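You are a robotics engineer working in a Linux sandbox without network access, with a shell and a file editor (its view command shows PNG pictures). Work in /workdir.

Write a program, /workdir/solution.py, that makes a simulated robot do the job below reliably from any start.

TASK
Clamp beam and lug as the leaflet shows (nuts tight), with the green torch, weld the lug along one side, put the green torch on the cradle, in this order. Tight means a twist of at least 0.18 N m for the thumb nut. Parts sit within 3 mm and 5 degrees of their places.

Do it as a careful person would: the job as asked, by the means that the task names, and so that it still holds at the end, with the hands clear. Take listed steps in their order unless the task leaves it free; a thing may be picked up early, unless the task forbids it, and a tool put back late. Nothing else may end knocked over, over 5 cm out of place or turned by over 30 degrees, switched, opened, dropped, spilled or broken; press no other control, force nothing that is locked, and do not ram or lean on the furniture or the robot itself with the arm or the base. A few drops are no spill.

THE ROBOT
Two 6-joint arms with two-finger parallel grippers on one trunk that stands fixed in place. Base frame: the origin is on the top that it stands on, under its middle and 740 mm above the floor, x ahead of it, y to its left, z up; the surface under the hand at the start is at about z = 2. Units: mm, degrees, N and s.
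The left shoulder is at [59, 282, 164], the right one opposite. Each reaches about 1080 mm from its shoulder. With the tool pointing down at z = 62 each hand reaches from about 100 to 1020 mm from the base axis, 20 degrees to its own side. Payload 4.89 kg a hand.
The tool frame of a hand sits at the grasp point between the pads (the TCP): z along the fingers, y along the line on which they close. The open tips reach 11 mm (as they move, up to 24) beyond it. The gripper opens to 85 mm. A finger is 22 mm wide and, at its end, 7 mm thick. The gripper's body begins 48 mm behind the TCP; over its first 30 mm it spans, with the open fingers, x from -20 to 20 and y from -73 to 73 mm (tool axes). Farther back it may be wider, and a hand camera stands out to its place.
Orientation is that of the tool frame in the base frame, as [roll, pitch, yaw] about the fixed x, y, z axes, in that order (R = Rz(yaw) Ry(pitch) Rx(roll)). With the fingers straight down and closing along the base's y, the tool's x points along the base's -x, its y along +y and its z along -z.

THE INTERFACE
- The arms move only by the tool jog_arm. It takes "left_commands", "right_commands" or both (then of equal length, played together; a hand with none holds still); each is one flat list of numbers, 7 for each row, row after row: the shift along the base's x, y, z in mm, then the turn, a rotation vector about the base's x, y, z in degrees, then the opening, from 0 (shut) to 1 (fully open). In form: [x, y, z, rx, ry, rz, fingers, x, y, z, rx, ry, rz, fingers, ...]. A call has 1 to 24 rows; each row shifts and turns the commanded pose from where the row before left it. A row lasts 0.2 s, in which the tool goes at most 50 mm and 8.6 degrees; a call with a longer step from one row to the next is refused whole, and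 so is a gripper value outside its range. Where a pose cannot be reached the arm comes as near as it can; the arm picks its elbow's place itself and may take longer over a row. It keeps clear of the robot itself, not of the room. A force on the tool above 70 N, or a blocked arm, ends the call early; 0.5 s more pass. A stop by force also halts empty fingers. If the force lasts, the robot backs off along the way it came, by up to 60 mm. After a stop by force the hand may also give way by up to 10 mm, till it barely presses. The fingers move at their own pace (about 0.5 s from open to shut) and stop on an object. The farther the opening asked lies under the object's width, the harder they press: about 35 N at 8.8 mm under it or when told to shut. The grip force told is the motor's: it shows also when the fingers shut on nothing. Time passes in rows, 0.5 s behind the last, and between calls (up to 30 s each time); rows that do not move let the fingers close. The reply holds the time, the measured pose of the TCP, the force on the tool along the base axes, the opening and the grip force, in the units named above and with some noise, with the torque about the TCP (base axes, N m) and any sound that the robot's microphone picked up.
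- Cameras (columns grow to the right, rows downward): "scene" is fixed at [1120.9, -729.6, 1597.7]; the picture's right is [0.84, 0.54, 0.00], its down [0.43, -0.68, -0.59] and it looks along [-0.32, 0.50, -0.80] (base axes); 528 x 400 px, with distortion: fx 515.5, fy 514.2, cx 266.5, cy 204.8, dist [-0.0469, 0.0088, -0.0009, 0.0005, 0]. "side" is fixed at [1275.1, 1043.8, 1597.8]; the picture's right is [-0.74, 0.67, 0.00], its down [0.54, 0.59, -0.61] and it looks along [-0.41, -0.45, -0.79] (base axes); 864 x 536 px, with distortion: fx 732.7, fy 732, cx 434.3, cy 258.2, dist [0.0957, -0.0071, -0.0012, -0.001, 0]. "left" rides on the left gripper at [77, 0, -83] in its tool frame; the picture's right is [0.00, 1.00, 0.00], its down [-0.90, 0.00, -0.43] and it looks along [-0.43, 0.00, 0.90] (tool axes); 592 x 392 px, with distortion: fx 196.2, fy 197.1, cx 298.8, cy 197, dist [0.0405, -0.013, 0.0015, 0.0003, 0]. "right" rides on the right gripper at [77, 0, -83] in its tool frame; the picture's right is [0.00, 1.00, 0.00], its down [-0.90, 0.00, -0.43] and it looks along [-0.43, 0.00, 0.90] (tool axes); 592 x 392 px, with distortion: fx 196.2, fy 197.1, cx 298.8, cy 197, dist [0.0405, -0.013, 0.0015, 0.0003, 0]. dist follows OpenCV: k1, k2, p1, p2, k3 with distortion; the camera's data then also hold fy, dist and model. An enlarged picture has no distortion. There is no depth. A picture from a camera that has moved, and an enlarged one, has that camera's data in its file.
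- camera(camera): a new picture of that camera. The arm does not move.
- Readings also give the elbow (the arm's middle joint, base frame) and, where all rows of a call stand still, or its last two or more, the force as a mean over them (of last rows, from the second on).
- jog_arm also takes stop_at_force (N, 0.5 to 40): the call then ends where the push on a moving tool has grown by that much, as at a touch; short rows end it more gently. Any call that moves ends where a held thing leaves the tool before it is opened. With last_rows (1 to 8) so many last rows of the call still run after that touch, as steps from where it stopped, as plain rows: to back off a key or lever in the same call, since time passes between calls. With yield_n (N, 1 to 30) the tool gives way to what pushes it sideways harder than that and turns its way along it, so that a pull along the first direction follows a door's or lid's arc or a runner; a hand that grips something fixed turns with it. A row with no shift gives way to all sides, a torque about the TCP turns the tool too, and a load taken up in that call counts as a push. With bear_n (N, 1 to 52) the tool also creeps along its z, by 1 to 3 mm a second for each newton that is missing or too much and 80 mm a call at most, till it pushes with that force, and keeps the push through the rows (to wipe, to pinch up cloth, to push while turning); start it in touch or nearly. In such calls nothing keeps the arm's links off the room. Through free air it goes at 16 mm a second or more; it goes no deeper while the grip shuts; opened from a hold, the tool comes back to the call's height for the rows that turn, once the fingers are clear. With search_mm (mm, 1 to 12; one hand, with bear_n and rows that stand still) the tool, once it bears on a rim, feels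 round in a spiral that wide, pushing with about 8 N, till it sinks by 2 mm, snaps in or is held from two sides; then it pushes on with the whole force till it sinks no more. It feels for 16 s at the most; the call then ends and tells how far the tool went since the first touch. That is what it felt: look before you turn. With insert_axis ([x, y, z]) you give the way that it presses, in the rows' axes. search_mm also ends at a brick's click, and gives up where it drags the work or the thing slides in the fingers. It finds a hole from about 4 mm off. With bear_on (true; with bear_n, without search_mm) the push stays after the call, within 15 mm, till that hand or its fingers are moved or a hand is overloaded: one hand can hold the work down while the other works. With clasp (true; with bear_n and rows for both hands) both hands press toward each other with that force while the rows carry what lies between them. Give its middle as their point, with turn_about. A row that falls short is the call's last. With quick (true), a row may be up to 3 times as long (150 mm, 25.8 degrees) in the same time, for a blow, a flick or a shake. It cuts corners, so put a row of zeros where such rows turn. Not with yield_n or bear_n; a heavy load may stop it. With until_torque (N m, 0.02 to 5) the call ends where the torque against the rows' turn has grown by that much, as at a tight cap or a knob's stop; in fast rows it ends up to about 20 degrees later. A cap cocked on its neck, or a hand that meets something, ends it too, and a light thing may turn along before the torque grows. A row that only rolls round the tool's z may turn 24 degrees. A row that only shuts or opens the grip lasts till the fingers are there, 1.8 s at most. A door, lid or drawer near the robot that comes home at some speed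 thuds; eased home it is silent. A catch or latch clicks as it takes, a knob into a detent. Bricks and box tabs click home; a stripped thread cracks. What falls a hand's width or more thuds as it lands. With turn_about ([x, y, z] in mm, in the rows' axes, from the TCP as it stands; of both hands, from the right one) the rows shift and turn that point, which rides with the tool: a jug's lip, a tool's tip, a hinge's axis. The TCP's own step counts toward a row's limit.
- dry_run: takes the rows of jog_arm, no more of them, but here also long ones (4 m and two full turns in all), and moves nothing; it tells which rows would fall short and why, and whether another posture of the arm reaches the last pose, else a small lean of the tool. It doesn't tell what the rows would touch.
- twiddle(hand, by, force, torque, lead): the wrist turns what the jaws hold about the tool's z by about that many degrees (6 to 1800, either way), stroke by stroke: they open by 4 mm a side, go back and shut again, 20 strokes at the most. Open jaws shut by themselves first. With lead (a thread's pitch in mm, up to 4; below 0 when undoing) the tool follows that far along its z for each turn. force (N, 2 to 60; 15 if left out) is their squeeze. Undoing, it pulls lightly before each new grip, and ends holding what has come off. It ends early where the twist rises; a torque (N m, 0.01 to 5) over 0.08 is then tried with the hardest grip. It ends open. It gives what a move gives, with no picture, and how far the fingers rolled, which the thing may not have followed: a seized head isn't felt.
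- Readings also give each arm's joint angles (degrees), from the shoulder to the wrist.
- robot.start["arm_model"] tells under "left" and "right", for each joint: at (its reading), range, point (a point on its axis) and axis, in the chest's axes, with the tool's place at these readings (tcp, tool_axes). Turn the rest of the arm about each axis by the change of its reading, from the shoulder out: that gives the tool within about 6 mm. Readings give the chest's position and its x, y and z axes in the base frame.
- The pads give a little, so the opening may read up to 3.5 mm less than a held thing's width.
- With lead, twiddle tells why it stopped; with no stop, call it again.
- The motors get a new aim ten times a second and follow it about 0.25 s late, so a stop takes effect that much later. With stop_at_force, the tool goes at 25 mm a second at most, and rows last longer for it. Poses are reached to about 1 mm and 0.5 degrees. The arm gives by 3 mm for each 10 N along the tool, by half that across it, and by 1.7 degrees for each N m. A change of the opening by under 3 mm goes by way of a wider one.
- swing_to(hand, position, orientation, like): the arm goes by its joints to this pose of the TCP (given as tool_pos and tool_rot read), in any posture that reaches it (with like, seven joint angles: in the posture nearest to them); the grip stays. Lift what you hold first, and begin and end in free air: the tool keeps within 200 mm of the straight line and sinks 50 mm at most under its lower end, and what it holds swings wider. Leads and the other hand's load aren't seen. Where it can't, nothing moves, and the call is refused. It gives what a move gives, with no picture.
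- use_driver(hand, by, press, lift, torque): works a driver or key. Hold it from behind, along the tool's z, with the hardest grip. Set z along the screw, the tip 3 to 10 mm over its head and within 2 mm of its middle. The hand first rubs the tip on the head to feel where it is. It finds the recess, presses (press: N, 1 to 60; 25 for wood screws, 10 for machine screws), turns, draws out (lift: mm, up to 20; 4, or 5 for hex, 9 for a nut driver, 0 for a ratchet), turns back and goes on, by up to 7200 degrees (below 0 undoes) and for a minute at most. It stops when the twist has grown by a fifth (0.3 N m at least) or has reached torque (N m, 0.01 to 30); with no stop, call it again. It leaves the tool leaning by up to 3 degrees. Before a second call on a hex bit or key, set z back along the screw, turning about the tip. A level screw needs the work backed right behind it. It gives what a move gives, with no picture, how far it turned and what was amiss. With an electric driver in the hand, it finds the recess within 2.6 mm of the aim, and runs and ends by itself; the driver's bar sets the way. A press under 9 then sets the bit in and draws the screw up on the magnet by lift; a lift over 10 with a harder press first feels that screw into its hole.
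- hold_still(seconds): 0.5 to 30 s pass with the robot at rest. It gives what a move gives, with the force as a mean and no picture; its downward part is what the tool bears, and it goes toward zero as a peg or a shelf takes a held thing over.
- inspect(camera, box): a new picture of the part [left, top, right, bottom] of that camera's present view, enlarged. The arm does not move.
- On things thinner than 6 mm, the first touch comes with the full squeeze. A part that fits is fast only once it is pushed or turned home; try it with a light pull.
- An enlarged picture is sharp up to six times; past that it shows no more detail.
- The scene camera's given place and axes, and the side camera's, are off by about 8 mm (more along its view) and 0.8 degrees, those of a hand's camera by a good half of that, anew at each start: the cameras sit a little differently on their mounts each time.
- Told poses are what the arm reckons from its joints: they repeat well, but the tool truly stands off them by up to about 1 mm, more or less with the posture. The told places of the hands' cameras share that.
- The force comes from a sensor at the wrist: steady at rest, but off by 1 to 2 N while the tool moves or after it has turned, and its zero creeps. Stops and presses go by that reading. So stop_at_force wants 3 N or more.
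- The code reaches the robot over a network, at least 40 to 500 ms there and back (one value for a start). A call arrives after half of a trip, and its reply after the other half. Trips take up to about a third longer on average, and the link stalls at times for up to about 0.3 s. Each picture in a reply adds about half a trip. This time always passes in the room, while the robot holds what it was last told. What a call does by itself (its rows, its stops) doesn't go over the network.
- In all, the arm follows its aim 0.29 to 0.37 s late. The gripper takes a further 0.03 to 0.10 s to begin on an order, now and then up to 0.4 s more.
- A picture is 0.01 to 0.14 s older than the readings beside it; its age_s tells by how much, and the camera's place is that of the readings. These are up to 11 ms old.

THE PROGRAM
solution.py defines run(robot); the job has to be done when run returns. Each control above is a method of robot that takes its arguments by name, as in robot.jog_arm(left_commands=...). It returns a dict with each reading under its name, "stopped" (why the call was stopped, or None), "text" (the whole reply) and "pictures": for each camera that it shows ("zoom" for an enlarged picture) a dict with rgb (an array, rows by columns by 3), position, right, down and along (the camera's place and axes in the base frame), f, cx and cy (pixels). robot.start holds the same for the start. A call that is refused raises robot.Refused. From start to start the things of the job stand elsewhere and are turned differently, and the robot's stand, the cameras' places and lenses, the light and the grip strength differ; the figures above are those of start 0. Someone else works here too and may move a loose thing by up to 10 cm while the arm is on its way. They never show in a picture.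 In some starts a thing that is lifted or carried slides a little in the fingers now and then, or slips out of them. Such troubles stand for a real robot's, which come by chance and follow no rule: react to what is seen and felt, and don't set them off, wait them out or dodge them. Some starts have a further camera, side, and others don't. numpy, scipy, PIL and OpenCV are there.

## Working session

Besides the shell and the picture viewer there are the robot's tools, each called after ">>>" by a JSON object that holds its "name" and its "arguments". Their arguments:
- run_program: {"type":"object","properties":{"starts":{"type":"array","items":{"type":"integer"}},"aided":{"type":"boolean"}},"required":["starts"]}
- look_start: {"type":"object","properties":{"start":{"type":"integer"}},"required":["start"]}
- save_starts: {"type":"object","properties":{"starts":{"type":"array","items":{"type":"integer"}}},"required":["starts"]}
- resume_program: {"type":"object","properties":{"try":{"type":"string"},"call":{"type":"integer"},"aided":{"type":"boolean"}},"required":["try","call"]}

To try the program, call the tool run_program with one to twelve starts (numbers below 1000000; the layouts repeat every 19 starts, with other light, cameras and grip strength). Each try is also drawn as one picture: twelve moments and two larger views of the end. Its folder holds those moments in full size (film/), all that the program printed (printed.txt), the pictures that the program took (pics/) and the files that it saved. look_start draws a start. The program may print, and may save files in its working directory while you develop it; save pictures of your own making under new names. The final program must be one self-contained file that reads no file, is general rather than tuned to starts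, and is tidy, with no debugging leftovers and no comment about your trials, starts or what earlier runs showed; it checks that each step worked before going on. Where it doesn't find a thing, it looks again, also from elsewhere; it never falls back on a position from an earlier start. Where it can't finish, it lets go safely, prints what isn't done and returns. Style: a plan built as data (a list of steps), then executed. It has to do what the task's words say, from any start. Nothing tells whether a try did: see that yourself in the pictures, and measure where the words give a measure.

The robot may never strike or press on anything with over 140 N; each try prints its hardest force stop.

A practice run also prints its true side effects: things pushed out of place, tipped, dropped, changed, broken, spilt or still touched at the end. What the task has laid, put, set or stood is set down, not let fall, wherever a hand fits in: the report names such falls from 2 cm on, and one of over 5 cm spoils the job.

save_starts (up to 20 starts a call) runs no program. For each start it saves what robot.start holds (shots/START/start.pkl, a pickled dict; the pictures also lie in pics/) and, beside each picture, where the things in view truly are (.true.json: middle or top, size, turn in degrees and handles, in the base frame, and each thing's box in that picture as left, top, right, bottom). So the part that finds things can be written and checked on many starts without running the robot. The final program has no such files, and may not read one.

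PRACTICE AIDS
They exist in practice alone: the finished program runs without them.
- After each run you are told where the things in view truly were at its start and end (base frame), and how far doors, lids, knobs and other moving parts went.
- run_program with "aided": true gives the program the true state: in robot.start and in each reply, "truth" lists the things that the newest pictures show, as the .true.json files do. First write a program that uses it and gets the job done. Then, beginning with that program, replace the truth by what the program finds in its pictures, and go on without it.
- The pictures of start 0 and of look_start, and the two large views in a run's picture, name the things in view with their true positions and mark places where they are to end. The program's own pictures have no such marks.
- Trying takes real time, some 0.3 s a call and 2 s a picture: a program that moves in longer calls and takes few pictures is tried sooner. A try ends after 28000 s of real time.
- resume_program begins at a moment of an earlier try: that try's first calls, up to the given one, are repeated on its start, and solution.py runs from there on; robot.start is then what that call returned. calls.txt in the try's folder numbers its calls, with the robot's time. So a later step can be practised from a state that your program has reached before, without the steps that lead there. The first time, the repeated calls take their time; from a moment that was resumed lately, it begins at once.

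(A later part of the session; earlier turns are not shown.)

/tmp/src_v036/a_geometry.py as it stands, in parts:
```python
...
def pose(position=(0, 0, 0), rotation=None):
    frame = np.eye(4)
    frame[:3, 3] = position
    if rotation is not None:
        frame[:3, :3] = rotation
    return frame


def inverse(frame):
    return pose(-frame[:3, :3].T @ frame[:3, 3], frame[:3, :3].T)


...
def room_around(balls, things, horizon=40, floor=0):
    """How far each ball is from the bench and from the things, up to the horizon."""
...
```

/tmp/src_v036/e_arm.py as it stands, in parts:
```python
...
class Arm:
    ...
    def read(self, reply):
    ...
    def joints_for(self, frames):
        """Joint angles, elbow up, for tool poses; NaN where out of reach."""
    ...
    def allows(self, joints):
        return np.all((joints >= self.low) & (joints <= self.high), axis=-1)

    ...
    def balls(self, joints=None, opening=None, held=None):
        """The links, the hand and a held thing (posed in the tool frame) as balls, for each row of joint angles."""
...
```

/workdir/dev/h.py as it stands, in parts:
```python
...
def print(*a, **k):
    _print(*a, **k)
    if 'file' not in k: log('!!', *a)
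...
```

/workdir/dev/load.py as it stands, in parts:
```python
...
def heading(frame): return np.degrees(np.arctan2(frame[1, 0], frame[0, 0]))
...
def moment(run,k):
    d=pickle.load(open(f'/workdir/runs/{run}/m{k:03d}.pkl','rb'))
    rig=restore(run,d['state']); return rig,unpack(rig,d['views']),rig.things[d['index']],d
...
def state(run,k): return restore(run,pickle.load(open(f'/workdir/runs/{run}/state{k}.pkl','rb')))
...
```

```bash
cd /workdir && cat src/i_handling.py src/j_weld.py src/k_plan.py
```

```text
# ---------------------------------------------------------------- taking things and putting them down

FIXTURES = ("plate", "board", "holder", "cradle")
SIGNS = ("card", "leaflet")
CLOSE_PLAY = (3, 3, 3, 2, 2, 2)
CLOSE_VIEW_PLAY = (0.7, 0.7, 0.7, 0.08, 0.08, 0.08)
SLIDE = (13, 0, 13, 0, 20, 0)
HOVER, OVERTRAVEL = 8, 2.5
DRAG_PRESS, DRAG_DEPTH, ARM_GIVE = 10, 19, 0.25


def measure(rig, thing, guess=lambda views: ()):
    """Fits a thing to close pictures, among the things that stand fast. Tells whether the pictures bear it out."""
    rig.call("hold_still", seconds=0.5)
    views, others = rig.views_of(thing), rig.all_but(thing)
    landmarks = [other for other in others if other.name in FIXTURES or other in rig.fitted]
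    freedom = np.array([1, 1, 1, 0, 0, 0] if thing.name == "nut" else [1] * 6) + 1e-4
    best, found = PLAUSIBLE, None
    for retry in (False, True):
        seen = thing.at(thing.pose)
        if retry:
            guesses = itertools.chain([thing.pose], guess(views))
            seen.pose = best_fit(views, thing, guesses, freedom * FREE, others, CLEAR)[1]
        for view in views:
            view.mounted(rig.mounts[view.camera])
        fit(views, {seen: freedom * CLOSE_PLAY}, landmarks, others, (2.5, 2, 1.5, 1, 0.7), CLOSE_VIEW_PLAY)
        score = support(views, seen, others)[0]
        if score > best:
            best, found = score + 0.05, seen.pose
        if score > CLEAR:
            break
    if found is not None:
        thing.pose = found
    return found is not None


def measure_grip(rig, arm):
    """Finds out how the held thing sits in the fingers. Gives by how many mm or degrees that has changed."""
    thing, before = arm.held, arm.grip
    seen = measure(rig, thing, lambda views: shaken_guesses(views, thing, arm.pose, SLIDE, rig.all_but(thing)))
    rig.check_hold(arm)
    if not seen:
        raise Trouble(f"the {thing.name} cannot be made out in the fingers")
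    arm.grip = inverse(arm.pose) @ thing.pose
    return max(gap(before, arm.grip))


def check_signs(rig):
    """Takes pictures of the bench with the arms out of the way, and notes where the signs now stand."""
    views = overview(rig)
    for sign in [thing for thing in rig.things if thing.name in SIGNS]:
        if support(views, sign, rig.things, 1.5)[0] < SURE:
            find(rig, views, sign)
    return views


def check_bench(rig):
    """Makes sure that the loose things are where they were, and finds those that are not."""
    views = check_signs(rig)
    for thing in rig.all_but(*rig.fitted):
        score, count = support(views, thing, rig.things, 1.5)
        if thing.name in PARTS and count > 40 and score < 0.3:
            rig.unsettled.setdefault(thing, thing.middle[None])
    for thing, trail in rig.unsettled.items():
        below = trail[:1] * [1, 1, 0.5]
        views += [rig.look(camera, below[0], thing.solid.radius + 90)
                  for camera in rig.finders if rig.finder(camera).shows(below).all()]
    find_all(rig, views, list(rig.unsettled))


def take(rig, arm, thing, grasp, stance):
    rig.park(rig.other(arm))
    rig.set_fingers(arm, stance.opening)
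    thing.pose = stance.place.pose
    rig.failures.append((arm, thing.pose @ grasp.pose))
    rig.travel(arm, arm.joints_for(thing.pose @ grasp.pose @ APPROACH)[0])
    rig.unsettled[thing] = thing.middle[None]
    upside_down = [thing.pose @ pose(21 * Z, spin(180 * X))] if thing.name == "nut" else []
    if not measure(rig, thing, lambda views: upside_down) or max(gap(thing.pose, stance.place.pose)) > 8:
        rig.failures.pop()
        raise Trouble(f"the {thing.name} is not where it was")

    tool = thing.pose @ grasp.pose
    rig.move(arm, tool @ APPROACH)
    arm.way_out = [arm.pose]
    if rig.feel_to(arm, tool, 8, 20) > 2.5:
        raise Trouble(f"the fingers met something on their way to the {thing.name}")
    rig.set_fingers(arm, 0)
    if not -4.5 < arm.opening - grasp.width < 2.5 or arm.opening < 1.5:
        raise Trouble(f"the fingers missed the {thing.name}")

    rig.failures.pop()
    arm.held, arm.grip, arm.held_width = thing, inverse(grasp.pose), arm.opening
    arm.held_from, arm.way_out = replace(stance, place=replace(stance.place, pose=thing.pose)), []
    rig.move(arm, shifted(arm.pose, stance.lift), 0.15)
    measure_grip(rig, arm)


def line_up(rig, arm, place):
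    """Brings the held thing to a pose, looking and correcting."""
    for tolerance in (0.5, 0.6, 0.8, 1, 1.5):
        rig.move(arm, place @ inverse(arm.grip), 0.2)
        if measure_grip(rig, arm) < tolerance:
            return
    raise Trouble(f"the {arm.held.name} does not keep its place in the fingers")


def lower(rig, arm, place):
    """Carries the held thing over a place, and lets it down till it is felt to rest there."""
    hover = shifted(place.pose, (place.lead_in + HOVER) * Z)
    rig.travel(arm, arm.joints_for(shifted(hover, 25 * Z) @ inverse(arm.grip))[0])
    measure_grip(rig, arm)
    for aside in (0 * X, 0 * X, X, -X, Y, -Y):
        line_up(rig, arm, shifted(hover, aside))
        goal = shifted(place.pose, aside) @ inverse(arm.grip)
        rig.move(arm, shifted(goal, (place.lead_in + 5) * Z))
        if rig.feel_to(arm, shifted(goal, -OVERTRAVEL * Z), 8, 8) < OVERTRAVEL + (2 if place.is_seat else 6):
            return
        rig.move(arm, shifted(goal, (place.lead_in + HOVER) * Z), 0.1)
        measure_grip(rig, arm)
    raise Trouble(f"the {arm.held.name} does not go down into its place")


def let_go(rig, arm, opening):
    """Opens the fingers that far, and farther where there is room, and draws them back."""
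    arm.held, arm.way_out = None, [arm.pose @ APPROACH]
    joints = arm.joints_for(in_steps([arm.pose, *arm.way_out]))
    wider = [wide for wide in np.minimum(opening + np.array([12, 25, 45]), FULL_OPENING)
             if rig.room(arm, joints, wide)[1].min() > 5]
    rig.set_fingers(arm, max([opening, *wider]))
    withdraw(rig, arm)


def withdraw(rig, arm):
    if arm.way_out:
        rig.follow(arm, arm.way_out, 0.25)
        arm.way_out = []


def screw_on(rig, arm):
    """Runs the nut down from the top of its stud, and tightens it."""
    if angle_between(arm.pose[:3, 2], -Z) > 5:
        raise Trouble("the nut has turned in the fingers")
    arm.held, arm.way_out = None, [arm.pose @ APPROACH]
    for _ in range(4):
        reply = rig.call("twiddle", hand=arm.side, by=1800, force=15, torque=0.3, lead=THREAD_PITCH)
        arm.aim, arm.asked_opening = arm.pose, arm.opening
        if "rose to the torque" in reply["text"]:
            return
    raise Trouble("the nut does not get tight")


def put(rig, arm, stance):
    thing, place = arm.held, stance.place.pose
    try:
        lower(rig, arm, stance.place)
    except Trouble:
        if arm.held:
            rig.failures.append((arm, place @ inverse(arm.grip)))
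        raise
    if thing.name == "nut" and stance.place.is_seat:
        screw_on(rig, arm)
        place = thing.pose = shifted(place, (POST_TOP + STRAP_THICKNESS - STUD_TOP) * Z)
    let_go(rig, arm, stance.opening)
    if not stance.place.is_seat:
        return
    if not measure(rig, thing):
        raise Trouble(f"the {thing.name} is not where it was put")
    del rig.unsettled[thing]
    distance, angle = gap(thing.pose, place)
    if distance > 2.2 or angle > 3.5:
        raise Trouble(f"the {thing.name} sits {distance:.1f} mm and {angle:.1f} degrees off its place")


def put_back(rig, arm):
    """Sets the held thing down where it came from, by feel alone if it cannot be lined up."""
    place = arm.held_from.place
    try:
        lower(rig, arm, place)
    except Trouble:
        if not arm.held:
            raise
        goal = place.pose @ inverse(arm.grip)
        rig.travel(arm, arm.joints_for(shifted(goal, (place.lead_in + 30) * Z))[0])
        rig.feel_to(arm, goal, 5, 12)
    let_go(rig, arm, arm.held_from.opening)


def free_hands(rig):
    """Puts back what the hands hold, and draws them away."""
    for arm in (rig.arms["right"], rig.arms["left"]):
        if arm.held:
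            put_back(rig, arm)
        elif arm.way_out:
            rig.set_fingers(arm, max(arm.asked_opening, arm.opening + 12 * (arm.squeeze > 3)))
            withdraw(rig, arm)
        rig.park(arm)


def drag(rig, arm, shift):
    """Lets the finger tips down on a thing, and keeps them pressed on it through a shift, or till it drops away."""
    count, unloaded, lowest = int(np.linalg.norm(shift) / 8) + 1, arm.force[2], arm.pose[2, 3] - DRAG_DEPTH
    for share in [0] * 5 + [1 / count] * count:
        rise = np.clip((arm.force[2] - unloaded - DRAG_PRESS) * ARM_GIVE, -3, 3)
        if rig.follow(arm, [shifted(arm.aim, share * shift + rise * Z)], stop_at_force=16) or arm.pose[2, 3] < lowest:
            return


def push(rig, arm, frames, opening):
    """Slides a thing with the finger tips. The poses are: above, near it, touching, at the end, off it, above."""
    rig.set_fingers(arm, opening)
    rig.failures.append((arm, frames[2]))
    rig.travel(arm, arm.joints_for(frames[0])[0])
    arm.way_out = frames[:1]
    near, touching, end = frames[1:4]
    if rig.feel_to(arm, near, 8, 20) < 3:
        if near[2, 3] > touching[2, 3] + 1:
            drag(rig, arm, end[:3, 3] - touching[:3, 3])
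        else:
            rig.feel_to(arm, touching, 12, 18)
            rig.feel_to(arm, end, 12, 18)
        arm.way_out = [arm.pose @ inverse(end) @ frame for frame in frames[4:]]
    withdraw(rig, arm)


def fit_part(rig, name):
    """Brings a loose part to its seat. If need be it is first shoved clear, or put down for a change of grip."""
    for _ in range(9):
        check_bench(rig)
        loose = [thing for thing in rig.all_but(*rig.fitted) if thing.name == name]
        transfer = choose_transfer(rig, loose)
        if not transfer:
            touch, shift = choose_shove(rig, loose[0])
            rig.unsettled[loose[0]] = loose[0].middle[None]
            push(rig, touch.arm, touch.shoving_way(shift), SHOVING_OPENING)
            continue
        take(rig, transfer.arm, transfer.thing, transfer.grasp, transfer.take)
        put(rig, transfer.arm, transfer.leave)
        if transfer.leave.place.is_seat:
            if name == "shoe":
                transfer.thing.pose = transfer.leave.place.pose
            rig.fitted.append(transfer.thing)
            return
    raise DeadEnd(f"the {name} does not come to lie so that it can be fitted")


# ---------------------------------------------------------------- welding, and tidying up

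STANDOFF, STAND_BACK, WELD_SPEED, NOZZLE_SAG = 12.5, 40, 5.5, 1.2
SEAM_END, OVERLAP, BEAD_RIPPLE, NOZZLE_DRIFT = LUG_HALF_LENGTH + 1, 13, 1.2, 2.5
TRIGGER_GRASP = grasps_at((-37, -0.7, 0), Y, 31.5, 9, (30,))[1]
TRIGGER_FREE, TRIGGER_PRESSED = 54, 29
SIGN_TOLERANCE = 25


def seam_frame(rig):
    """The middle of the corner on the lug's far side: x towards the lug, y along the corner, z up."""
    lug = rig.one("lug").pose
    outward = unit(lug[:3, 1] * [1, 1, 0] * np.sign(lug[0, 1]))
    return pose(np.append(lug[:2, 3], BEAM_TOP) + LUG_HALF_THICKNESS * outward,
                np.column_stack([-outward, np.cross(outward, Z), Z]))


def torch_at_seam(rig, along, standoff):
    """The torch's pose with its nozzle aimed at 45 degrees into the corner."""
    return seam_frame(rig) @ pose(along * Y + NOZZLE_SAG * Z - NOZZLE_END - standoff * NOZZLE_WAY)


def bare_places(rig):
    """The places along the corner that show no bead. A bead is rippled, where the bare corner is smooth."""
    arm, seam = rig.arms["left"], seam_frame(rig)
    lookout = shifted(torch_at_seam(rig, 60, 25), 60 * Z) @ pose(rotation=spin(6 * Y))
    rig.travel(arm, arm.joints_for(lookout @ inverse(arm.grip))[0])
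    measure_grip(rig, arm)
    view = rig.look(arm.side, seam[:3, 3], 40)
    places = np.arange(-30, 31, 5)
    patch = grid((-1.5, -2.5), (1.5, 2.5), 0.25) @ [X + Z, Y] + 2.2 * (Z - X)
    ripples = {}
    for place in places:
        points = apply(seam, patch + place * Y)
        if view.shows(points.reshape(-1, 3), rig.things).all():
            tone = cv2.remap(view.tone, np.float32(view.project(points)[0]), None, cv2.INTER_LINEAR).mean(2)
            ripples[place] = np.std(tone - ndimage.gaussian_filter1d(tone, 4, axis=1)) - view.grain
    if len(ripples) < len(places) - 3:
        raise Trouble("the corner to be welded cannot be seen")
    return places[np.interp(places, list(ripples), list(ripples.values())) < BEAD_RIPPLE]


def take_torch(rig):
    """Takes the torch by the back of its handle; one that has fallen over goes back to its cradle first."""
    arm, torch, grasp = rig.arms["left"], rig.one("torch"), KINDS["torch"].grasps[0]
    check_bench(rig)
    for _ in range(2):
        stance = best_stance(rig, arm, torch, Place(torch.pose, KINDS["torch"].seat.lead_in), grasp)
        if stance.place:
            return take(rig, arm, torch, grasp, stance)
        fit_part(rig, "torch")
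        rig.fitted.remove(torch)
    raise Trouble("the left hand cannot take the torch")


def lay_bead(rig, begin, end):
    """The left hand guides the torch; the right one goes along with it and pinches the trigger.

    The pinch is light, so as not to twist the torch. Gives how far the nozzle has drifted from its aim all the same.
    """
    holder, helper = rig.arms["left"], rig.arms["right"]
    torch, start = holder.held, torch_at_seam(rig, begin, STANDOFF)
    rig.travel(holder, holder.joints_for(torch_at_seam(rig, begin, STAND_BACK) @ inverse(holder.grip))[0])
    line_up(rig, holder, start)
    rig.set_fingers(helper, TRIGGER_FREE)
    rig.travel(helper, helper.joints_for(shifted(torch.pose @ TRIGGER_GRASP.pose, 50 * Z))[0])
    line_up(rig, holder, start)

    count = int(np.ceil((end - begin) / (WELD_SPEED * ROW_SECONDS)))
    rows = np.zeros((4 + count, 6))
    rows[0, :3] = apply(start, NOZZLE_END) - apply(torch.pose, NOZZLE_END)
    rows[4:, :3] = seam_frame(rig)[:3, 1] * (end - begin) / count
    try:
        if rig.feel_to(helper, torch.pose @ TRIGGER_GRASP.pose, 6, 15) > 2.5:
            raise Trouble("the fingers met something on their way to the trigger")
        helper.asked_opening = TRIGGER_PRESSED
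        for part in np.array_split(rows, int(np.ceil(len(rows) / ROWS_IN_CALL))):
            stopped = rig.jog({holder: part, helper: part})["stopped"]
            if stopped or abs(helper.opening - TRIGGER_GRASP.width) > 1.8:
                raise Trouble(f"the weld was cut short ({stopped})")
    finally:
        rig.set_fingers(helper, TRIGGER_FREE)
        helper.way_out = [shifted(helper.pose, 50 * Z)]
    withdraw(rig, helper)
    aimed = apply(torch.pose, NOZZLE_END)
    measure_grip(rig, holder)
    drift = np.linalg.norm(apply(torch.pose, NOZZLE_END) - aimed)
    rig.park(helper)
    rig.move(holder, torch_at_seam(rig, end, STAND_BACK) @ inverse(holder.grip), 0.2)
    return drift


def weld(rig):
    """Welds what is bare of the corner, till the bead is seen to run from end to end."""
    take_torch(rig)
    for _ in range(3):
        bare = bare_places(rig)
        if not len(bare):
            return
        begin, end = max(bare[0] - OVERLAP, -SEAM_END), min(bare[-1] + OVERLAP, SEAM_END)
        if lay_bead(rig, begin, end) > NOZZLE_DRIFT:
            lay_bead(rig, begin, end)
    raise DeadEnd("the bead does not run from end to end")


def hang_up_torch(rig):
    arm = rig.arms["left"]
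    if arm.held:
        put(rig, arm, replace(arm.held_from, place=free_seats(rig, "torch")[0]))
    else:
        check_bench(rig)
        if max(gap(rig.one("torch").pose, rig.homes["torch"])) > 4:
            fit_part(rig, "torch")


def pushing_way(sign, home, height, lean):
    """Tool poses that set the open finger tips on a sign's face, slide it nearly home, and leave it."""
    face = sign.solid.points[sign.solid.points[:, 2] > height - 4, 0].max()
    touch = station((face, 0, height), 0, lean * Y) @ pose([-11, 0, -tip_reach(FULL_OPENING)])
    return [sign.pose @ pose([12, 0, 100]) @ touch, sign.pose @ pose(12 * X) @ touch, sign.pose @ touch,
            home @ pose(10 * X) @ touch, home @ pose(25 * X) @ touch, home @ pose([25, 0, 100]) @ touch]


def push_back(rig, sign):
    ways = [(arm, pushing_way(sign, rig.homes[sign.name], height, lean))
            for arm in rig.arms.values() for height, lean in ((22, 30), (40, 32), (60, 36), (65, 30))]
    costs = [way_cost(rig, arm, sign, frames, FULL_OPENING) for arm, frames in ways]
    if min(costs) == np.inf:
        raise Trouble(f"no hand can reach the {sign.name}")
    push(rig, *ways[np.argmin(costs)], FULL_OPENING)


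def restore_signs(rig):
    """The left shoulder shoves the card when the arm reaches far to the left."""
    for _ in range(3):
        check_signs(rig)
        shoved = [thing for thing in rig.things
                  if thing.name in SIGNS and gap(thing.pose, rig.homes[thing.name])[0] > SIGN_TOLERANCE]
        if not shoved:
            return
        push_back(rig, shoved[0])
    raise Trouble(f"the {shoved[0].name} does not go back to its place")


# ---------------------------------------------------------------- the plan

ATTEMPTS, DEAD_ENDS = 8, 2


@dataclass
class Step:
    """A step that tidies up is taken even where an earlier step has failed."""
    title: str
    action: object
    arguments: tuple = ()
    tidies_up: bool = False


PLAN = [
    Step("look the bench over", survey),
    Step("stand the first shoe in its ringed holes", fit_part, ("shoe",)),
    Step("stand the second shoe in its ringed holes", fit_part, ("shoe",)),
    Step("lay the beam into the shoes", fit_part, ("beam",)),
    Step("put the first strap on its stud", fit_part, ("strap",)),
    Step("put the second strap on its stud", fit_part, ("strap",)),
    Step("screw the first nut tight", fit_part, ("nut",)),
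    Step("screw the second nut tight", fit_part, ("nut",)),
    Step("set the lug into the forks", fit_part, ("lug",)),
    Step("weld the lug along one side", weld),
    Step("put the torch on its cradle", hang_up_torch),
    Step("leave the card and the leaflet where they stood", restore_signs, tidies_up=True),
    Step("take the hands away", free_hands, tidies_up=True),
]


def carry_out(rig, step):
    troubles = []
    while len(troubles) < ATTEMPTS and sum(isinstance(trouble, DeadEnd) for trouble in troubles) < DEAD_ENDS:
        try:
            if troubles or step.tidies_up:
                free_hands(rig)
            step.action(rig, *step.arguments)
            return True
        except (Trouble, rig.robot.Refused) as trouble:
            print(f"{step.title}: {trouble}")
            troubles.append(trouble)
    return False


def run(robot):
    rig, not_done = Rig(robot), []
    for step in PLAN:
        if (not_done and not step.tidies_up) or not carry_out(rig, step):
            not_done.append(step.title)
    if not_done:
        print("Not done: " + "; ".join(not_done))
```

```bash
cd /workdir && cat runs/038_start169/printed.txt | head -20; tail -30 runs/038_start169/log.txt | cut -c1-420; cat > /tmp/v1.py <<'E'
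exec(open('/workdir/dev/load.py').read())
rig,views,thing,d=moment('038_start169',2)
arm=rig.arms['left']; print(arm.joints.round(1), [v.camera for v in views])
b=arm.balls()[0]
for t in rig.things:
    r=room_around(b[None],[t],200,-np.inf)[0]
    if r.min()<60: print(t.name, t.pose[:3,3].round(), round(heading(t.pose)), r.min().round(1), r.argmin(), b[r.argmin()].round())
print(b[:36].round())
E
python /tmp/v1.py
```

```text
screw the second nut tight: the fingers met something on their way to the nut
Not done: screw the second nut tight
STEP 7 screw the second nut tight (call 494, 1s)
 find card True 6 views [271.2 283.1   0. ] h9.2 t0.0 0.76/1119 1s
 find nut True 10 views [458.  500.4   6.4] h-14.6 t41.6 0.58/571 8s
 B1 leaflet 0.67/1216 beam 0.70/1163 shoe 0.71/939 shoe 0.79/1236 strap 0.73/1699 strap 0.70/1912 nut 0.77/454 lug 0.67/678 torch 0.63/1990 card 0.78/1119 nut 0.55/305
 PLAN nut [459. 506.  13.] left w29 STOP to [660.3 370.    0. ] h10.0 t0.0 cost 15.8 (9.1 1.6) lean 67 25 10s
  505 840.2s take/set_fingers l [319.2 276.8 448.6] e[0.0 0.0 0.0] F[-0.9 -0.3 0.6] T[0.07 -0.05 -0.02] o39.6 g0.0
 GOAL [-54.3   35.22  98.65  69.96  64.94  14.56]
  506 843.9s _tr/travel l [459.1 501.3 447.3] e[0.1 -0.1 0.0] F[-2.1 0.1 -0.5] T[0.01 -0.12 0.12] o39.6 g0.0
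  507 847.5s _tr/travel l [473.1 586.9 54.6] e[2.3 0.5 1.2] F[-1.9 0.6 -1.1] T[-0.11 -0.05 0.16] o39.6 g0.0 the left forearm leant on something, up to 58 N hardest press of base, trunk or arm so far: 57 N
  508 848.3s measure/measure the left forearm leant on something, up to 71 N hardest press of base, trunk or arm so far: 71 N stops so far: 1 stopped (left hand): the arm was blocked (upper arm on something outside); the commanded pose is now the measured one
 M2 nut True [457.6 499.1   5.8] h85.2 t41.6 moved [-0.37 -1.25 -0.58] [-0. -0.  0.] sc 0.59/81 ri 0.41/88 le 0.77/56 si 0.55/41
  513 851.3s take/move l [473.1 585.9 54.0] e[2.7 0.8 1.2] F[-2.1 0.4 -0.8] T[-0.04 -0.06 0.16] o39.6 g0.1 the left forearm leant on something, up to 20 N hardest press of base, trunk or arm so far: 71 N stops so far: 1
  514 852.4s take/feel_to the left forearm leant on something, up to 20 N hardest press of base, trunk or arm so far: 71 N stops so far: 1
  515 854.5s take/feel_to l [471.9 573.4 50.2] e[10.7 51.8 25.3] F[1.6 0.7 0.1] T[-0.05 0.09 -0.17] o39.6 g0.1 the left forearm leant on something, up to 68 N hardest press of base, trunk or arm so far: 71 N stops so far: 2 stopped in row 6 (left hand): the arm was blocked (upper arm on something outside); the commanded pose is now the measured one
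!! screw the second nut tight: the fingers met something on their way to the nut
!! Not done: screw the second nut tight
END call 515 66s
[-54.   35.1  98.4  70.1  65.   14.7] ['scene', 'right', 'left', 'side']
welder [125. 782.   0.] 0 18.7 25 [339. 793. 302.  42.]
cradle [584. 547.   0.] 25 27.7 89 [496. 560.  54.   1.]
torch [526. 519.  86.] -155 38.6 89 [496. 560.  54.   1.]
card [271. 283.   0.] 9 -22.8 1 [190. 326. 164.  61.]
nut [458. 500.   6.] 85 55.7 51 [450. 574.  37.   1.]
[[141. 361. 164.  61.]
 [190. 326. 164.  61.]
 [172. 339. 164.  52.]
 [185. 357. 196.  52.]
 [198. 375. 227.  52.]
 [211. 393. 259.  52.]
 [224. 411. 291.  52.]
 [237. 429. 322.  52.]
 [250. 447. 354.  52.]
 [263. 465. 385.  52.]
 [276. 483. 417.  52.]
 [289. 501. 449.  52.]
 [302. 519. 480.  52.]
 [315. 537. 512.  52.]
 [339. 498. 488.  68.]
 [220. 606. 512.  60.]
 [268. 571. 512.  60.]
 [317. 536. 512.  60.]
 [209. 614. 512.  42.]
 [228. 639. 482.  42.]
 [246. 665. 452.  42.]
 [265. 690. 422.  42.]
 [283. 716. 392.  42.]
 [302. 742. 362.  42.]
 [320. 767. 332.  42.]
 [339. 793. 302.  42.]
 [358. 818. 272.  42.]
 [376. 844. 242.  42.]
 [358. 857. 242.  45.]
 [401. 826. 242.  45.]
 [443. 795. 242.  45.]
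 [475. 764. 256.  45.]
 [485. 778. 222.  45.]
 [495. 791. 189.  45.]
 [508. 822. 160.  45.]
 [502. 783. 143.  45.]]
```

```bash
cd /workdir && python -c "
import cv2
im=cv2.imread('runs/038_start169/film/11_855s.png'); print(im.shape)
h,w=im.shape[:2]
c=im[0:int(h*0.55), int(w*0.3):int(w*0.85)]
cv2.imwrite('dev/t.png', cv2.resize(c,None,fx=1100/c.shape[1],fy=1100/c.shape[1],interpolation=cv2.INTER_CUBIC))
"
```

```text
(400, 640, 3)
```

View /workdir/dev/t.png

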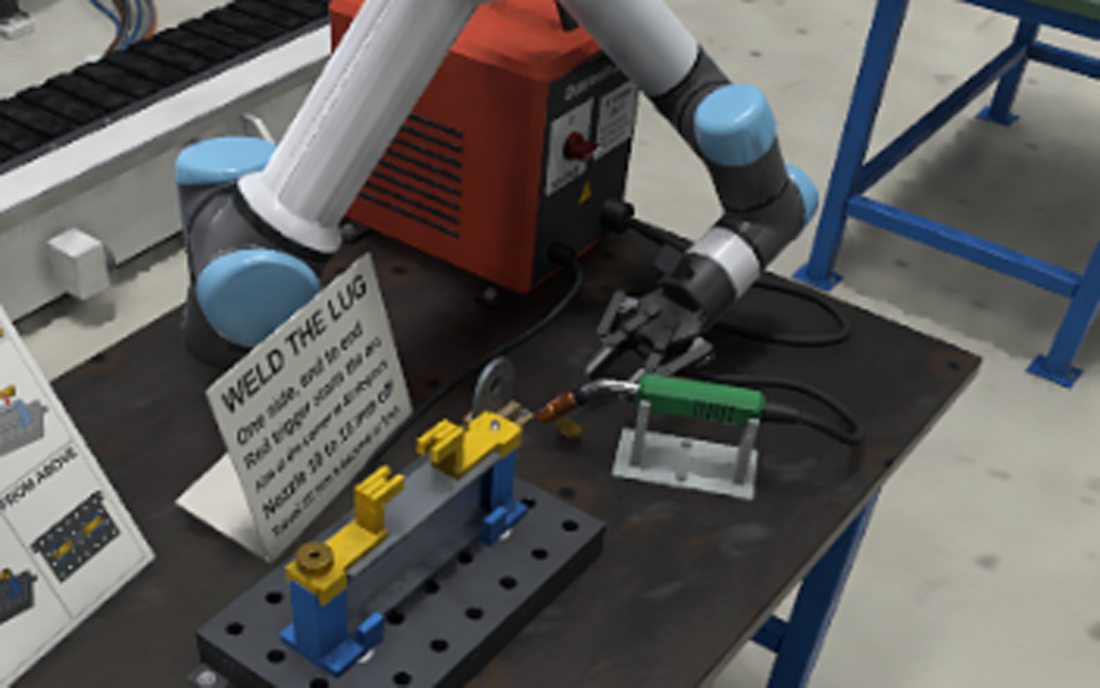

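```bash
cd /workdir && cat dev/h.py | head -120; ls runs | sed 's/_start.*//' | sort -u | tr '\n' ' '
```

```text
# ---- dev harness
import pickle, time, traceback, os, sys
np.set_printoptions(precision=2, suppress=True, linewidth=200)
DEV = dict(n=0, log=None, k=0, rig=None)
RESUME = None   # (state file, first step)
LAST = None
NO_SIDE = False
def heading(frame): return np.degrees(np.arctan2(frame[1, 0], frame[0, 0]))
def wrap(angle): return (angle + 180) % 360 - 180
def log(*a):
    if DEV['log'] is None: DEV['log'] = open('log.txt', 'w')
    print(*a, file=DEV['log'], flush=True)
def brief(p): return f"{p[:3,3].round(1)} h{heading(p):.1f} t{angle_between(p[:3,2],Z):.1f}"
class Spy:
    def __init__(s, robot): s._r = robot; s.start = robot.start; s.Refused = robot.Refused
    def __getattr__(s, name):
        def f(**k):
            try: r = getattr(s._r, name)(**k)
            except s._r.Refused as e:
                log('  REFUSED', name, e); raise
            DEV['n'] += 1
            if name not in ('inspect', 'camera'):
                sides = [x for x in ('left', 'right') if x + '_commands' in k or k.get('hand') == x]
                extra = [l for l in r['text'].split('\n') if l and not l.startswith(('left_', 'right_', 'chest', 'clock', 'left joints', 'right joints'))]
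                who = [fr.name for fr in traceback.extract_stack()[-8:-1] if fr.name not in ('call', 'jog', 'follow', 'wrapped', '_spy_jog')][-2:]
                if name == 'hold_still' and DEV['rig']: sides = [x for x, a in DEV['rig'].arms.items() if a.held]
                if sides or extra:
                    log(f"  {DEV['n']} {r.get('clock')}s {'/'.join(who)}", *[f"{x[0]} {r[x+'_tool_pos']} e{(r[x+'_tool_pos']-DEV.get('aims',{}).get(x,np.array(r[x+'_tool_pos']))).round(1).tolist()} F{r[x+'_contact_force']} T{r[x+'_wrist_torque']} o{r[x+'_opening']} g{r[x+'_grasp_force']}".replace(', ', ' ') for x in sides], *extra)
            elif 'truth' in r: DEV['truth'] = r['truth']
            return r
        return f
def _draw(v, things, others):
    im = v.rgb[..., ::-1].copy()
    for t in things:
        i = v.visible_edges(t, [*things, *others])
        if not len(i): continue
        px, _ = v.project(apply(t.pose, t.solid.points[i])); _, _, m, c, ps = v.match_edges(t, i, 0.8)
        for p, ok in zip(px, (np.abs(m) < np.maximum(0.8, 1.1 * ps)) & (c > 0.25)):
            cv2.circle(im, tuple((p * 16).round().astype(int)), 14, ((0, 255, 0) if t is things[0] else (255, 255, 0)) if ok else (0, 0, 255), -1, cv2.LINE_AA, 4)
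    return cv2.resize(im, (int(im.shape[1] * 392 / im.shape[0]), 392), interpolation=cv2.INTER_AREA)
def _state(rig):
    ix = {id(t): k for k, t in enumerate(rig.things)}
    return dict(mounts=rig.mounts, things=[(t.name, t.pose) for t in rig.things], fitted=[ix[id(t)] for t in rig.fitted], unsettled={ix[id(t)]: v for t, v in rig.unsettled.items()}, homes=rig.homes,
                arms={s: (ix.get(id(a.held)), a.grip, a.held_width, a.held_from and (a.held_from.place.pose, a.held_from.place.lead_in, a.held_from.opening), a.asked_opening, a.way_out, a.pose, a.opening) for s, a in rig.arms.items()}, call=DEV['n'])
def _pack(v): return dict(camera=v.camera, balls=v.robot_balls, jpg=cv2.imencode('.jpg', v.rgb, [1, 97])[1], picture=dict(f=v.focal, cx=v.centre[0], cy=v.centre[1], position=v.told[:3, 3], right=v.told[:3, 0], down=v.told[:3, 1], along=v.told[:3, 2]))
_look = Rig.look
def _spy_look(self, *a, **k):
    v = _look(self, *a, **k); DEV.setdefault('views', []).append(v); return v
Rig.look = _spy_look
_jog = Rig.jog
def _spy_jog(self, rows, **o):
    aims = {a: a.aim[:3, 3] + np.sum(r, axis=0)[:3] for a, r in rows.items()}
    DEV['aims'] = {a.side: p for a, p in aims.items()}
    try: return _jog(self, rows, **o)
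    finally: DEV['aims'] = {}
Rig.jog = _spy_jog
_measure = measure
def measure(rig, thing, *a, **k):
    before = thing.pose; DEV['views'] = []; state = _state(rig)
    ok = _measure(rig, thing, *a, **k)
    views = DEV['views']; DEV['k'] += 1; others = rig.all_but(thing)
    log(f" M{DEV['k']} {thing.name} {ok} {brief(thing.pose)} moved {thing.pose[:3,3]-before[:3,3]} {spin_of(thing.pose[:3,:3]@before[:3,:3].T)}", ' '.join('%s %.2f/%d' % (v.camera[:2], *support([v], thing, others)) for v in views))
    pickle.dump(dict(state=state, index=rig.things.index(thing), after=thing.pose, views=[_pack(v) for v in views], poses=[v.pose for v in views]), open(f"m{DEV['k']:03d}.pkl", 'wb'))
    return ok
_find = find
def find(rig, views, thing, *a):
    t = time.process_time(); ok = _find(rig, views, thing, *a)
    log(f" find {thing.name} {ok} {len(views)} views", brief(thing.pose) + ' %.2f/%d' % support(views, thing, rig.things, 1.2) if ok else '', f'{time.process_time()-t:.0f}s')
    return ok
def _with_views(f):
    def wrapped(rig):
        DEV['views'] = []; state = _state(rig)
        try: f(rig)
        finally:
            DEV['k'] += 1
            pickle.dump(dict(state=state, end=_state(rig), views=[_pack(v) for v in DEV['views']]), open(f"b{DEV['k']:03d}.pkl", 'wb'))
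        log(f" B{DEV['k']}", ' '.join('%s %.2f/%d' % (t.name, *support(DEV['views'][:2 * len(rig.finders) - 2], t, rig.things, 1.5)) for t in rig.things if t.name in PARTS + SIGNS))
    return wrapped
check_bench = _with_views(check_bench)
_bare = bare_places
def bare_places(rig):
    r = _bare(rig); state = _state(rig); DEV['k'] += 1
    pickle.dump(dict(state=state, end=state, views=[_pack(v) for v in DEV['views'][-1:]]), open(f"b{DEV['k']:03d}.pkl", 'wb'))
    log(f" SEAM{DEV['k']}", r)
    return r
_lay = lay_bead
def lay_bead(*a):
    d = _lay(*a); log(' DRIFT', a[1:], round(d, 2)); return d
PLAN[0].action = _with_views(survey)
_choose = choose_transfer
def choose_transfer(rig, things):
    t = time.process_time(); m = _choose(rig, things); name = things[0].name
    if not m: return log(f" PLAN {name} SHOVE", things[0].middle.round())
    a, b = m.take.place.pose @ m.grasp.pose, m.leave.place.pose @ m.grasp.pose
    log(f" PLAN {name} {m.thing.middle.round()} {m.arm.side} w{m.grasp.width:.0f} {'' if m.leave.place.is_seat else 'STOP'} to {brief(m.leave.place.pose)} cost {m.cost:.1f} ({m.take.cost:.1f} {m.leave.cost:.1f}) lean {angle_between(a[:3,2],-Z):.0f} {angle_between(b[:3,2],-Z):.0f} {time.process_time()-t:.0f}s")
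    return m
_shove = choose_shove
def choose_shove(rig, thing):
    t = time.process_time(); tc, sh = _shove(rig, thing)
    log(f" PLAN {'DRAG' if tc.towards[2] < -0.5 else 'PUSH'} {tc.arm.side} c{tc.cost} by {sh.round()} at {tc.pose[:3,3].round()} lean {angle_between(tc.pose[:3,2],-Z):.0f} {time.process_time()-t:.0f}s")
    return tc, sh
_print = print
def print(*a, **k):
    _print(*a, **k)
    if 'file' not in k: log('!!', *a)
_carry = carry_out
def carry_out(rig, step):
    k = ALL.index(step) if step in ALL else 99; DEV['rig'] = rig
    pickle.dump(_state(rig), open(f'state{k}.pkl', 'wb'))
    log(f"STEP {k} {step.title} (call {DEV['n']}, {time.time()-DEV['t0']:.0f}s)")
    return _carry(rig, step)
ALL = list(PLAN)
_init = Rig.__init__
def _resumed(self, robot):
    if RESUME:
        robot.start = pickle.load(open(f'/workdir/runs/{RESUME[0]}/first.pkl', 'rb'))
    if NO_SIDE: robot.start['pictures'].pop('side', None)
    pickle.dump(robot.start, open('first.pkl', 'wb'))
    _init(self, robot)
    if RESUME:
002 003 004 005 006 007 008 009 010 011 012 013 014 015 016 017 018 019 020 021 022 023 024 025 026 027 028 029 030 031 032 033 034 035 036 037 038 
```

```bash
cd /workdir && cat > /tmp/v2.py <<'E'
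import glob,re
for f in sorted(glob.glob('/workdir/runs/*/log.txt')):
    L=open(f).read().splitlines()
    goals=[];leant=[]
    last=None
    for i,l in enumerate(L):
        if l.startswith(' GOAL'):
            last=[float(x) for x in re.findall(r'-?\d+\.?\d*',l)[:6]]
            nxt=L[i+1] if i+1<len(L) else ''
            if ' l [' in nxt: goals.append(last)
        if 'leant' in l or 'blocked' in l:
            leant.append((tuple(round(x) for x in last) if last else None, re.search(r'(the \w+ [\w ]+ leant[^N]*N|blocked[^;]*)',l).group(1)))
    m=min(goals,default=[0])
    if leant or m[0]<-33: print(f.split('/')[-2],[round(x) for x in m],leant[:2])
E
python /tmp/v2.py; head -5 runs/036_start169/calls.txt | cut -c1-300; grep -l -E "leant|blocked" runs/*/calls.txt runs/*/printed.txt 2>/dev/null
```

```text
013_start39 [0] [(None, 'the right upper arm leant on something, up to 4 N'), (None, 'the right upper arm leant on something, up to 4 N')]
014_start49 [0] [(None, 'the left upper arm leant on something, up to 4 N')]
015_start36 [0] [(None, 'the left forearm leant on something, up to 24 N'), (None, 'blocked (upper arm on something outside)')]
015_start65 [0] [(None, 'the left forearm leant on something, up to 48 N'), (None, 'the left forearm leant on something, up to 50 N')]
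021_start88 [0] [(None, 'the left upper arm leant on something, up to 39 N'), (None, 'the left upper arm leant on something, up to 32 N')]
030_start142 [0] [(None, 'the right upper arm leant on something, up to 5 N'), (None, 'the right upper arm leant on something, up to 5 N')]
030_start145 [0] [(None, 'the right upper arm leant on something, up to 17 N'), (None, 'the right upper arm leant on something, up to 17 N')]
038_start169 [-54, 35, 99, 70, 65, 15] [((-54, 35, 99, 70, 65, 15), 'the left forearm leant on something, up to 58 N'), ((-54, 35, 99, 70, 65, 15), 'the left forearm leant on something, up to 71 N')]
1 2.9 s jog_arm
2 5.8 s jog_arm
3 6.0 s inspect
4 6.1 s inspect
5 6.3 s inspect
runs/004_start15/printed.txt
runs/015_start36/printed.txt
runs/036_start169/printed.txt
```

```bash
cd /workdir && for r in 013_start39 014_start49 015_start36 015_start65 021_start88 030_start142 030_start145; do echo "== $r"; grep -n -E "leant|blocked|^STEP|^ M[0-9]|^ PLAN" runs/$r/log.txt | grep -B2 -A1 -E "leant|blocked" | sed -E 's/ e\[.*g[0-9.]+ / /; s/hardest press.*so far: [0-9]+ N//' | cut -c1-170 | head -14; done; sed -n 120,200p dev/h.py | cut -c1-220
```

```text
== 013_start39
253: M54 torch True [636.8 216.3 238.9] h180.0 t0.3 moved [-0.39 -1.08  1.19] [0.19 0.07 0.05] sc 0.62/385 ri 0.51/295 le 0.70/286 si 0.66/369
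258: M56 torch True [596.4 283.5 196.9] h179.9 t0.2 moved [ 0.18 -0.1  -0.41] [-0.06 -0.04  0.12] sc 0.65/378 ri 0.52/326 le 0.71/285 si 0.67/370
260:  419 800.0s lay_bead/travel r [626.3 284.4 259.9] the right upper arm leant on something, up to 4 N
261:  420 801.4s line_up/move l [689.4 283.4 204.5] the right upper arm leant on something, up to 4 N
263: M57 torch True [596.6 283.6 196.7] h179.9 t0.2 moved [ 0.14 -0.02  0.06] [ 0.03 -0.01  0.05] sc 0.57/371 ri 0.57/321 le 0.67/286 si 0.60/366
== 014_start49
365: M79 torch True [524.3 469.5 112. ] h-155.3 t0.3 moved [-0.34 -0.92 -0.28] [0.29 0.02 0.02] sc 0.56/162 ri 0.46/170 le 0.66/273 si 0.75/197
368: M80 torch True [525.2 469.5 112. ] h-154.8 t0.2 moved [-0.18  0.11 -0.11] [ 0.03 -0.05 -0.01] sc 0.58/152 ri 0.48/171 le 0.65/268 si 0.77/190
372:  605 1192.4s let_go/withdraw l [644.9 525.9 154.0] the left upper arm leant on something, up to 4 N
380: M82 torch True [525.2 469.3  84.6] h-154.7 t0.0 moved [0.12 0.14 0.31] [-0.08  0.12 -0.09] sc 0.54/209 ri 0.51/388 le 0.70/346 si 0.71/322
== 015_start36
274: M58 nut True [689.  293.8  16. ] h-1.5 t180.0 moved [ 0.2   0.04 16.  ] [-179.94    4.78   -0.  ] sc 0.62/103 ri 0.55/104 le 0.72/101 si 0.59/103
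279: PLAN nut [463. 500.   8.] left w29 STOP to [660.5 370.2   0. ] h9.9 t0.0 cost 12.3 (6.6 0.7) lean 25 25 65s
282:  478 647.8s take/travel l [459.3 543.3 109.5] the left forearm leant on something, up to 24 N stops so far: 1 stopped in row 14 (left hand): the arm was blocked (upp
283:!! screw the first nut tight: the left arm did not arrive (stopped in row 14 (left hand): the arm was blocked (upper arm on something outside); the commanded pose is 
284:  479 651.3s park/travel l [446.3 463.4 449.6] the left forearm leant on something, up to 8 N stops so far: 1
288: PLAN nut [463. 500.   8.] left w29 STOP to [660.5 370.2   0. ] h169.9 t0.0 cost 12.8 (7.2 0.7) lean 25 25 56s
290:  488 692.0s take/travel l [459.6 544.8 109.7] the left forearm leant on something, up to 23 N stops so far: 2 stopped in row 22 (left hand): the arm was blocked (upp
291:!! screw the first nut tight: the left arm did not arrive (stopped in row 22 (left hand): the arm was blocked (upper arm on something outside); the commanded pose is 
292:  489 697.0s park/travel l [318.6 275.9 448.1] the left forearm leant on something, up to 10 N stops so far: 2
295: PLAN nut [463. 500.   8.] left w29 STOP to [660.5 370.2   0. ] h9.9 t0.0 cost 15.6 (9.9 0.7) lean 25 25 66s
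298:  498 736.1s take/travel l [459.6 544.2 109.8] the left forearm leant on something, up to 26 N stops so far: 3 stopped in row 14 (left hand): the arm was blocked (upp
299:!! screw the first nut tight: the left arm did not arrive (stopped in row 14 (left hand): the arm was blocked (upper arm on something outside); the commanded pose is 
301:STEP 99 take the hands away (call 498, 1478s)
302:  499 739.7s park/travel l [446.7 463.9 448.8] the left forearm leant on something, up to 9 N stops so far: 3
== 015_start65
463: PLAN lug SHOVE [339. 791.   1.]
471: PLAN lug SHOVE [339. 791.   1.]
476:  778 1426.9s push/feel_to l [372.2 788.7 28.5] the left forearm leant on something, up to 48 N 
477:  779 1429.4s push/withdraw l [420.6 763.7 74.7] the left forearm leant on something, up to 50 N 
481: PLAN lug SHOVE [329. 786.   1.]
--
513: PLAN lug SHOVE [309. 797.   1.]
521: PLAN lug SHOVE [309. 797.   1.]
526:  856 1674.2s push/feel_to l [346.6 796.6 26.1] the left forearm leant on something, up to 73 N  stops so far: 1 stopped in row 6 (left hand): the arm was blocked (up
527:  857 1676.7s push/withdraw l [402.4 796.8 73.1] the left forearm leant on something, up to 7 N  stops so far: 1
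531: PLAN lug SHOVE [304. 787.  10.]
541: PLAN lug SHOVE [301. 792.   5.]
543:  885 1765.4s push/travel l [383.4 849.5 63.8] the left upper arm leant on something, up to 4 N  stops so far: 1
551: PLAN lug SHOVE [299. 797.   1.]
== 021_start88
100: PLAN shoe [ 558. -398.   30.] left w68 STOP to [522.3 116.7  77.8] h-48.4 t90.0 cost 7.5 (0.3 0.1) lean 15 15 1s
103: M16 shoe True [ 564.8 -352.    35.6] h-101.8 t90.1 moved [ 0.46 -0.27 -0.33] [0.55 0.08 0.26] sc 0.81/406 ri 0.80/289 le 0.42/293
105:  135 245.6s take/feel_to l [564.9 -365.5 57.3] the left upper arm leant on something, up to 39 N 
107:  136 246.6s free_hands/set_fingers l [564.6 -365.4 55.9] the left upper arm leant on something, up to 32 N 
108:  137 249.2s free_hands/withdraw l [565.9 -348.8 121.6] the left upper arm leant on something, up to 19 N 
113: PLAN shoe [ 558. -398.   30.] left w30 STOP to [522.3 116.7  77.8] h-48.4 t90.0 cost 8.2 (0.4 0.2) lean 20 20 1s
== 030_start142
65: M9 shoe True [652.2  34.5  11.9] h96.0 t5.9 moved [-0.33  0.44 -0.24] [0.05 0.2  0.1 ] sc 0.87/352 ri 0.78/292 le 0.85/328 si 0.88/342
71: M10 shoe True [652.4  34.8  66.3] h96.1 t5.9 moved [0.63 0.2  0.15] [-0.01 -0.06  0.14] sc 0.84/232 ri 0.70/144 le 0.79/213 si 0.87/255
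105:  168 350.8s tour/travel r [630.4 109.8 320.9] the right upper arm leant on something, up to 5 N
106:  170 356.4s park/travel r [318.9 -277.2 448.9] the right upper arm leant on something, up to 5 N
== 030_start145
320: PLAN lug SHOVE [440. 465.  10.]
330: PLAN lug SHOVE [442. 473.  10.]
335:  554 1331.8s push/feel_to r [389.7 468.2 37.1] the right upper arm leant on something, up to 17 N
336:  555 1334.5s push/withdraw r [373.9 448.0 103.2] the right upper arm leant on something, up to 17 N
341: PLAN lug SHOVE [444. 474.   7.]
346:  575 1398.1s push/feel_to l [448.2 489.1 30.6] the left forearm leant on something, up to 73 N  stops so far: 1 stopped in row 16 (left hand): the arm was blocked (u
347:  576 1400.7s push/withdraw l [468.4 544.4 65.7] the left forearm leant on something, up to 17 N  stops so far: 1
352: PLAN lug SHOVE [437. 481.   6.]
--
458: PLAN lug [477. 429.   6.] right w64 STOP to [619.  -20.4   3. ] h-90.0 t90.0 cost 35.9 (6.9 3.1) lean 30 30 7s
463: M72 lug True [441.8 409.9   2.7] h-63.3 t90.0 moved [ 1.44 -0.07 -3.72] [ 4.86  1.7  -0.56] sc 0.91/100 ri 0.84/99 si 0.83/130
466:  757 1897.9s take/feel_to r [468.6 425.3 25.0] the right upper arm leant on something, up to 19 N  stops so far: 1
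467:  758 1900.0s take/set_fingers r [468.4 425.9 24.5] the right upper arm leant on something, up to 20 N  stops so far: 1
468:  759 1903.0s take/move r [468.4 425.7 78.9] the right upper arm leant on something, up to 20 N  stops so far: 1
    if RESUME:
        s = pickle.load(open(f'/workdir/runs/{RESUME[0]}/state{RESUME[1]}.pkl', 'rb'))
        self.call('hold_still', seconds=0.5)
        for a in self.arms.values(): a.aim = a.pose
        self.mounts, self.homes = s['mounts'], s['homes']; DEV['n'] += s['call']
        self.things = [Thing(n, {'plate': PLATE, 'earth lead': FEET_AND_EARTH_LEAD}.get(n) or SEARCHES[n][0], p) for n, p in s['things']]
        self.fitted = [self.things[k] for k in s['fitted']]; self.unsettled = {self.things[k]: v for k, v in s.get('unsettled', {}).items()}
        for side, a in self.arms.items():
            h, a.grip, a.held_width, a.held_from, a.asked_opening, a.way_out = s['arms'][side][:6]
            a.held = None if h is None else self.things[h]
            a.held_from = Stance(0, Place(*a.held_from[:2]), a.held_from[2]) if isinstance(a.held_from, tuple) else None
Rig.__init__ = _resumed
_run = run
def run(robot):
    DEV['t0'] = time.time()
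    PLAN[:] = ALL[RESUME[1] if RESUME else 0:LAST]
    try: _run(Spy(robot))
    except Exception:
        print(traceback.format_exc()[-900:])
    if DEV['rig']: pickle.dump(_state(DEV['rig']), open(f'state{LAST or len(ALL)}.pkl', 'wb'))
    log(f"END call {DEV['n']} {time.time()-DEV['t0']:.0f}s")
DROPS = {}
_take = take
def take(rig, arm, thing, grasp, stance):
    _take(rig, arm, thing, grasp, stance)
    rng = DEV.setdefault('rng', np.random.default_rng(int(abs(rig.finders['scene'].told[:3, 3]).sum() * 10)))
    if rng.uniform() < DROPS.pop(thing.name, 0):
        goal = shifted(arm.pose, rng.normal(size=3) * [7, 7, 0] - 10 * Z) @ pose(rotation=spin(rng.normal(size=3) * 7))
        rig.move(arm, goal, 0.2)
        log(f' DROP {thing.name} from {brief(thing.pose)}')
        held, arm.held = arm.held, None
        rig.set_fingers(arm, arm.opening + 14); rig.call('hold_still', seconds=1); rig.follow(arm, [shifted(arm.pose, 25 * Z)], 0.2); rig.set_fingers(arm, 0)
        raise Trouble(f'TEST DROP {thing.name}')
CARRY_DROPS = {}
_lower = lower
def lower(rig, arm, place):
    thing = arm.held
    rng = DEV.setdefault('rng', np.random.default_rng(int(abs(rig.finders['scene'].told[:3, 3]).sum() * 10)))
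    if place.is_seat and rng.uniform() < CARRY_DROPS.get(thing.name, 0):
        del CARRY_DROPS[thing.name]
        way = filled_in(rig.way_to(arm, arm.joints_for(shifted(place.pose, (place.lead_in + HOVER + 25) * Z) @ inverse(arm.grip))[0], 8))
        rig.travel(arm, way[int(rng.uniform(0.1, 0.9) * len(way))])
        log(f' DROP {thing.name} from {brief(thing.pose)}')
        rig.unsettled[thing] = thing.middle[None]; arm.held = None
        rig.set_fingers(arm, arm.opening + 6); rig.call('hold_still', seconds=1); rig.follow(arm, [shifted(arm.pose, 25 * Z)], 0.2); rig.set_fingers(arm, 0)
        raise Trouble(f'TEST DROP {thing.name}')
    return _lower(rig, arm, place)
```

```bash
cd /workdir && cat runs/038_start169/pics/559_zoom.json | head -c 700; echo; cat > /tmp/v3.py <<'E'
exec(open('/workdir/dev/load.py').read())
import os
rig=state('038_start169',7); arm=rig.arms['left']; eye=inverse(rig.eyes['left'])
out=[]
for d in sorted(glob.glob('/workdir/runs/0[123]*')):
    best=None
    for f in glob.glob(d+'/pics/*.json'):
        j=json.load(open(f))
        if 'position' not in j: continue
        p=np.array(j['position'])
        if p[2]>900 or p[1]<380: continue
        T=pose(p,np.column_stack([j['right'],j['down'],j['along']]))@eye
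        q=arm.joints_for(T)[0]
        if (j.get('camera') or j.get('of') or 'left') not in ('left','zoom'): continue
        if arm.allows(q+[1,0,0,0,0,0]) and (best is None or q[0]<best[0]): best=q
    if best is not None and best[0]<-34: out.append((best[0].round(),os.path.basename(d),best.round().tolist()))
for o in sorted(out): print(*o)
E
python /tmp/v3.py
```

```text
{"position": [483.4, 630.0, 157.7], "right": [-0.9909, 0.1277, 0.0428], "down": [0.0698, 0.7583, -0.6481], "along": [-0.1151, -0.6392, -0.7603], "f": 1070.8, "cx": 274.4, "cy": 239.4, "age_s": 0.047}
-54.0 038_start169 [-54.0, 35.0, 98.0, 70.0, 65.0, 15.0]
-49.0 020_start89 [-49.0, -8.0, 140.0, 131.0, 90.0, 3.0]
-49.0 031_start146 [-49.0, -11.0, 139.0, 128.0, 90.0, 3.0]
-49.0 036_start165 [-49.0, -8.0, 140.0, 131.0, 90.0, -0.0]
-48.0 013_start51 [-48.0, -10.0, 138.0, 128.0, 90.0, 10.0]
-46.0 014_start48 [-46.0, 1.0, 128.0, 129.0, 90.0, 2.0]
-46.0 021_start86 [-46.0, 3.0, 129.0, 132.0, 90.0, 5.0]
-46.0 026_start124 [-46.0, 3.0, 129.0, 132.0, 90.0, -5.0]
-46.0 030_start143 [-46.0, 1.0, 128.0, 129.0, 90.0, 4.0]
-46.0 036_start162 [-46.0, 3.0, 129.0, 132.0, 90.0, -1.0]
-44.0 018_start64 [-44.0, 23.0, 98.0, 99.0, 89.0, 16.0]
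-39.0 015_start62 [-39.0, -19.0, 135.0, 116.0, 90.0, 51.0]
-39.0 020_start81 [-39.0, -19.0, 135.0, 115.0, 90.0, 51.0]
-38.0 013_start43 [-38.0, -20.0, 133.0, 112.0, 90.0, 52.0]
-38.0 018_start58 [-38.0, -20.0, 135.0, 116.0, 90.0, 52.0]
-38.0 026_start119 [-38.0, -18.0, 136.0, 119.0, 90.0, 52.0]
-38.0 030_start138 [-38.0, -18.0, 136.0, 118.0, 90.0, 52.0]
-38.0 031_start157 [-38.0, -18.0, 136.0, 119.0, 90.0, 52.0]
```

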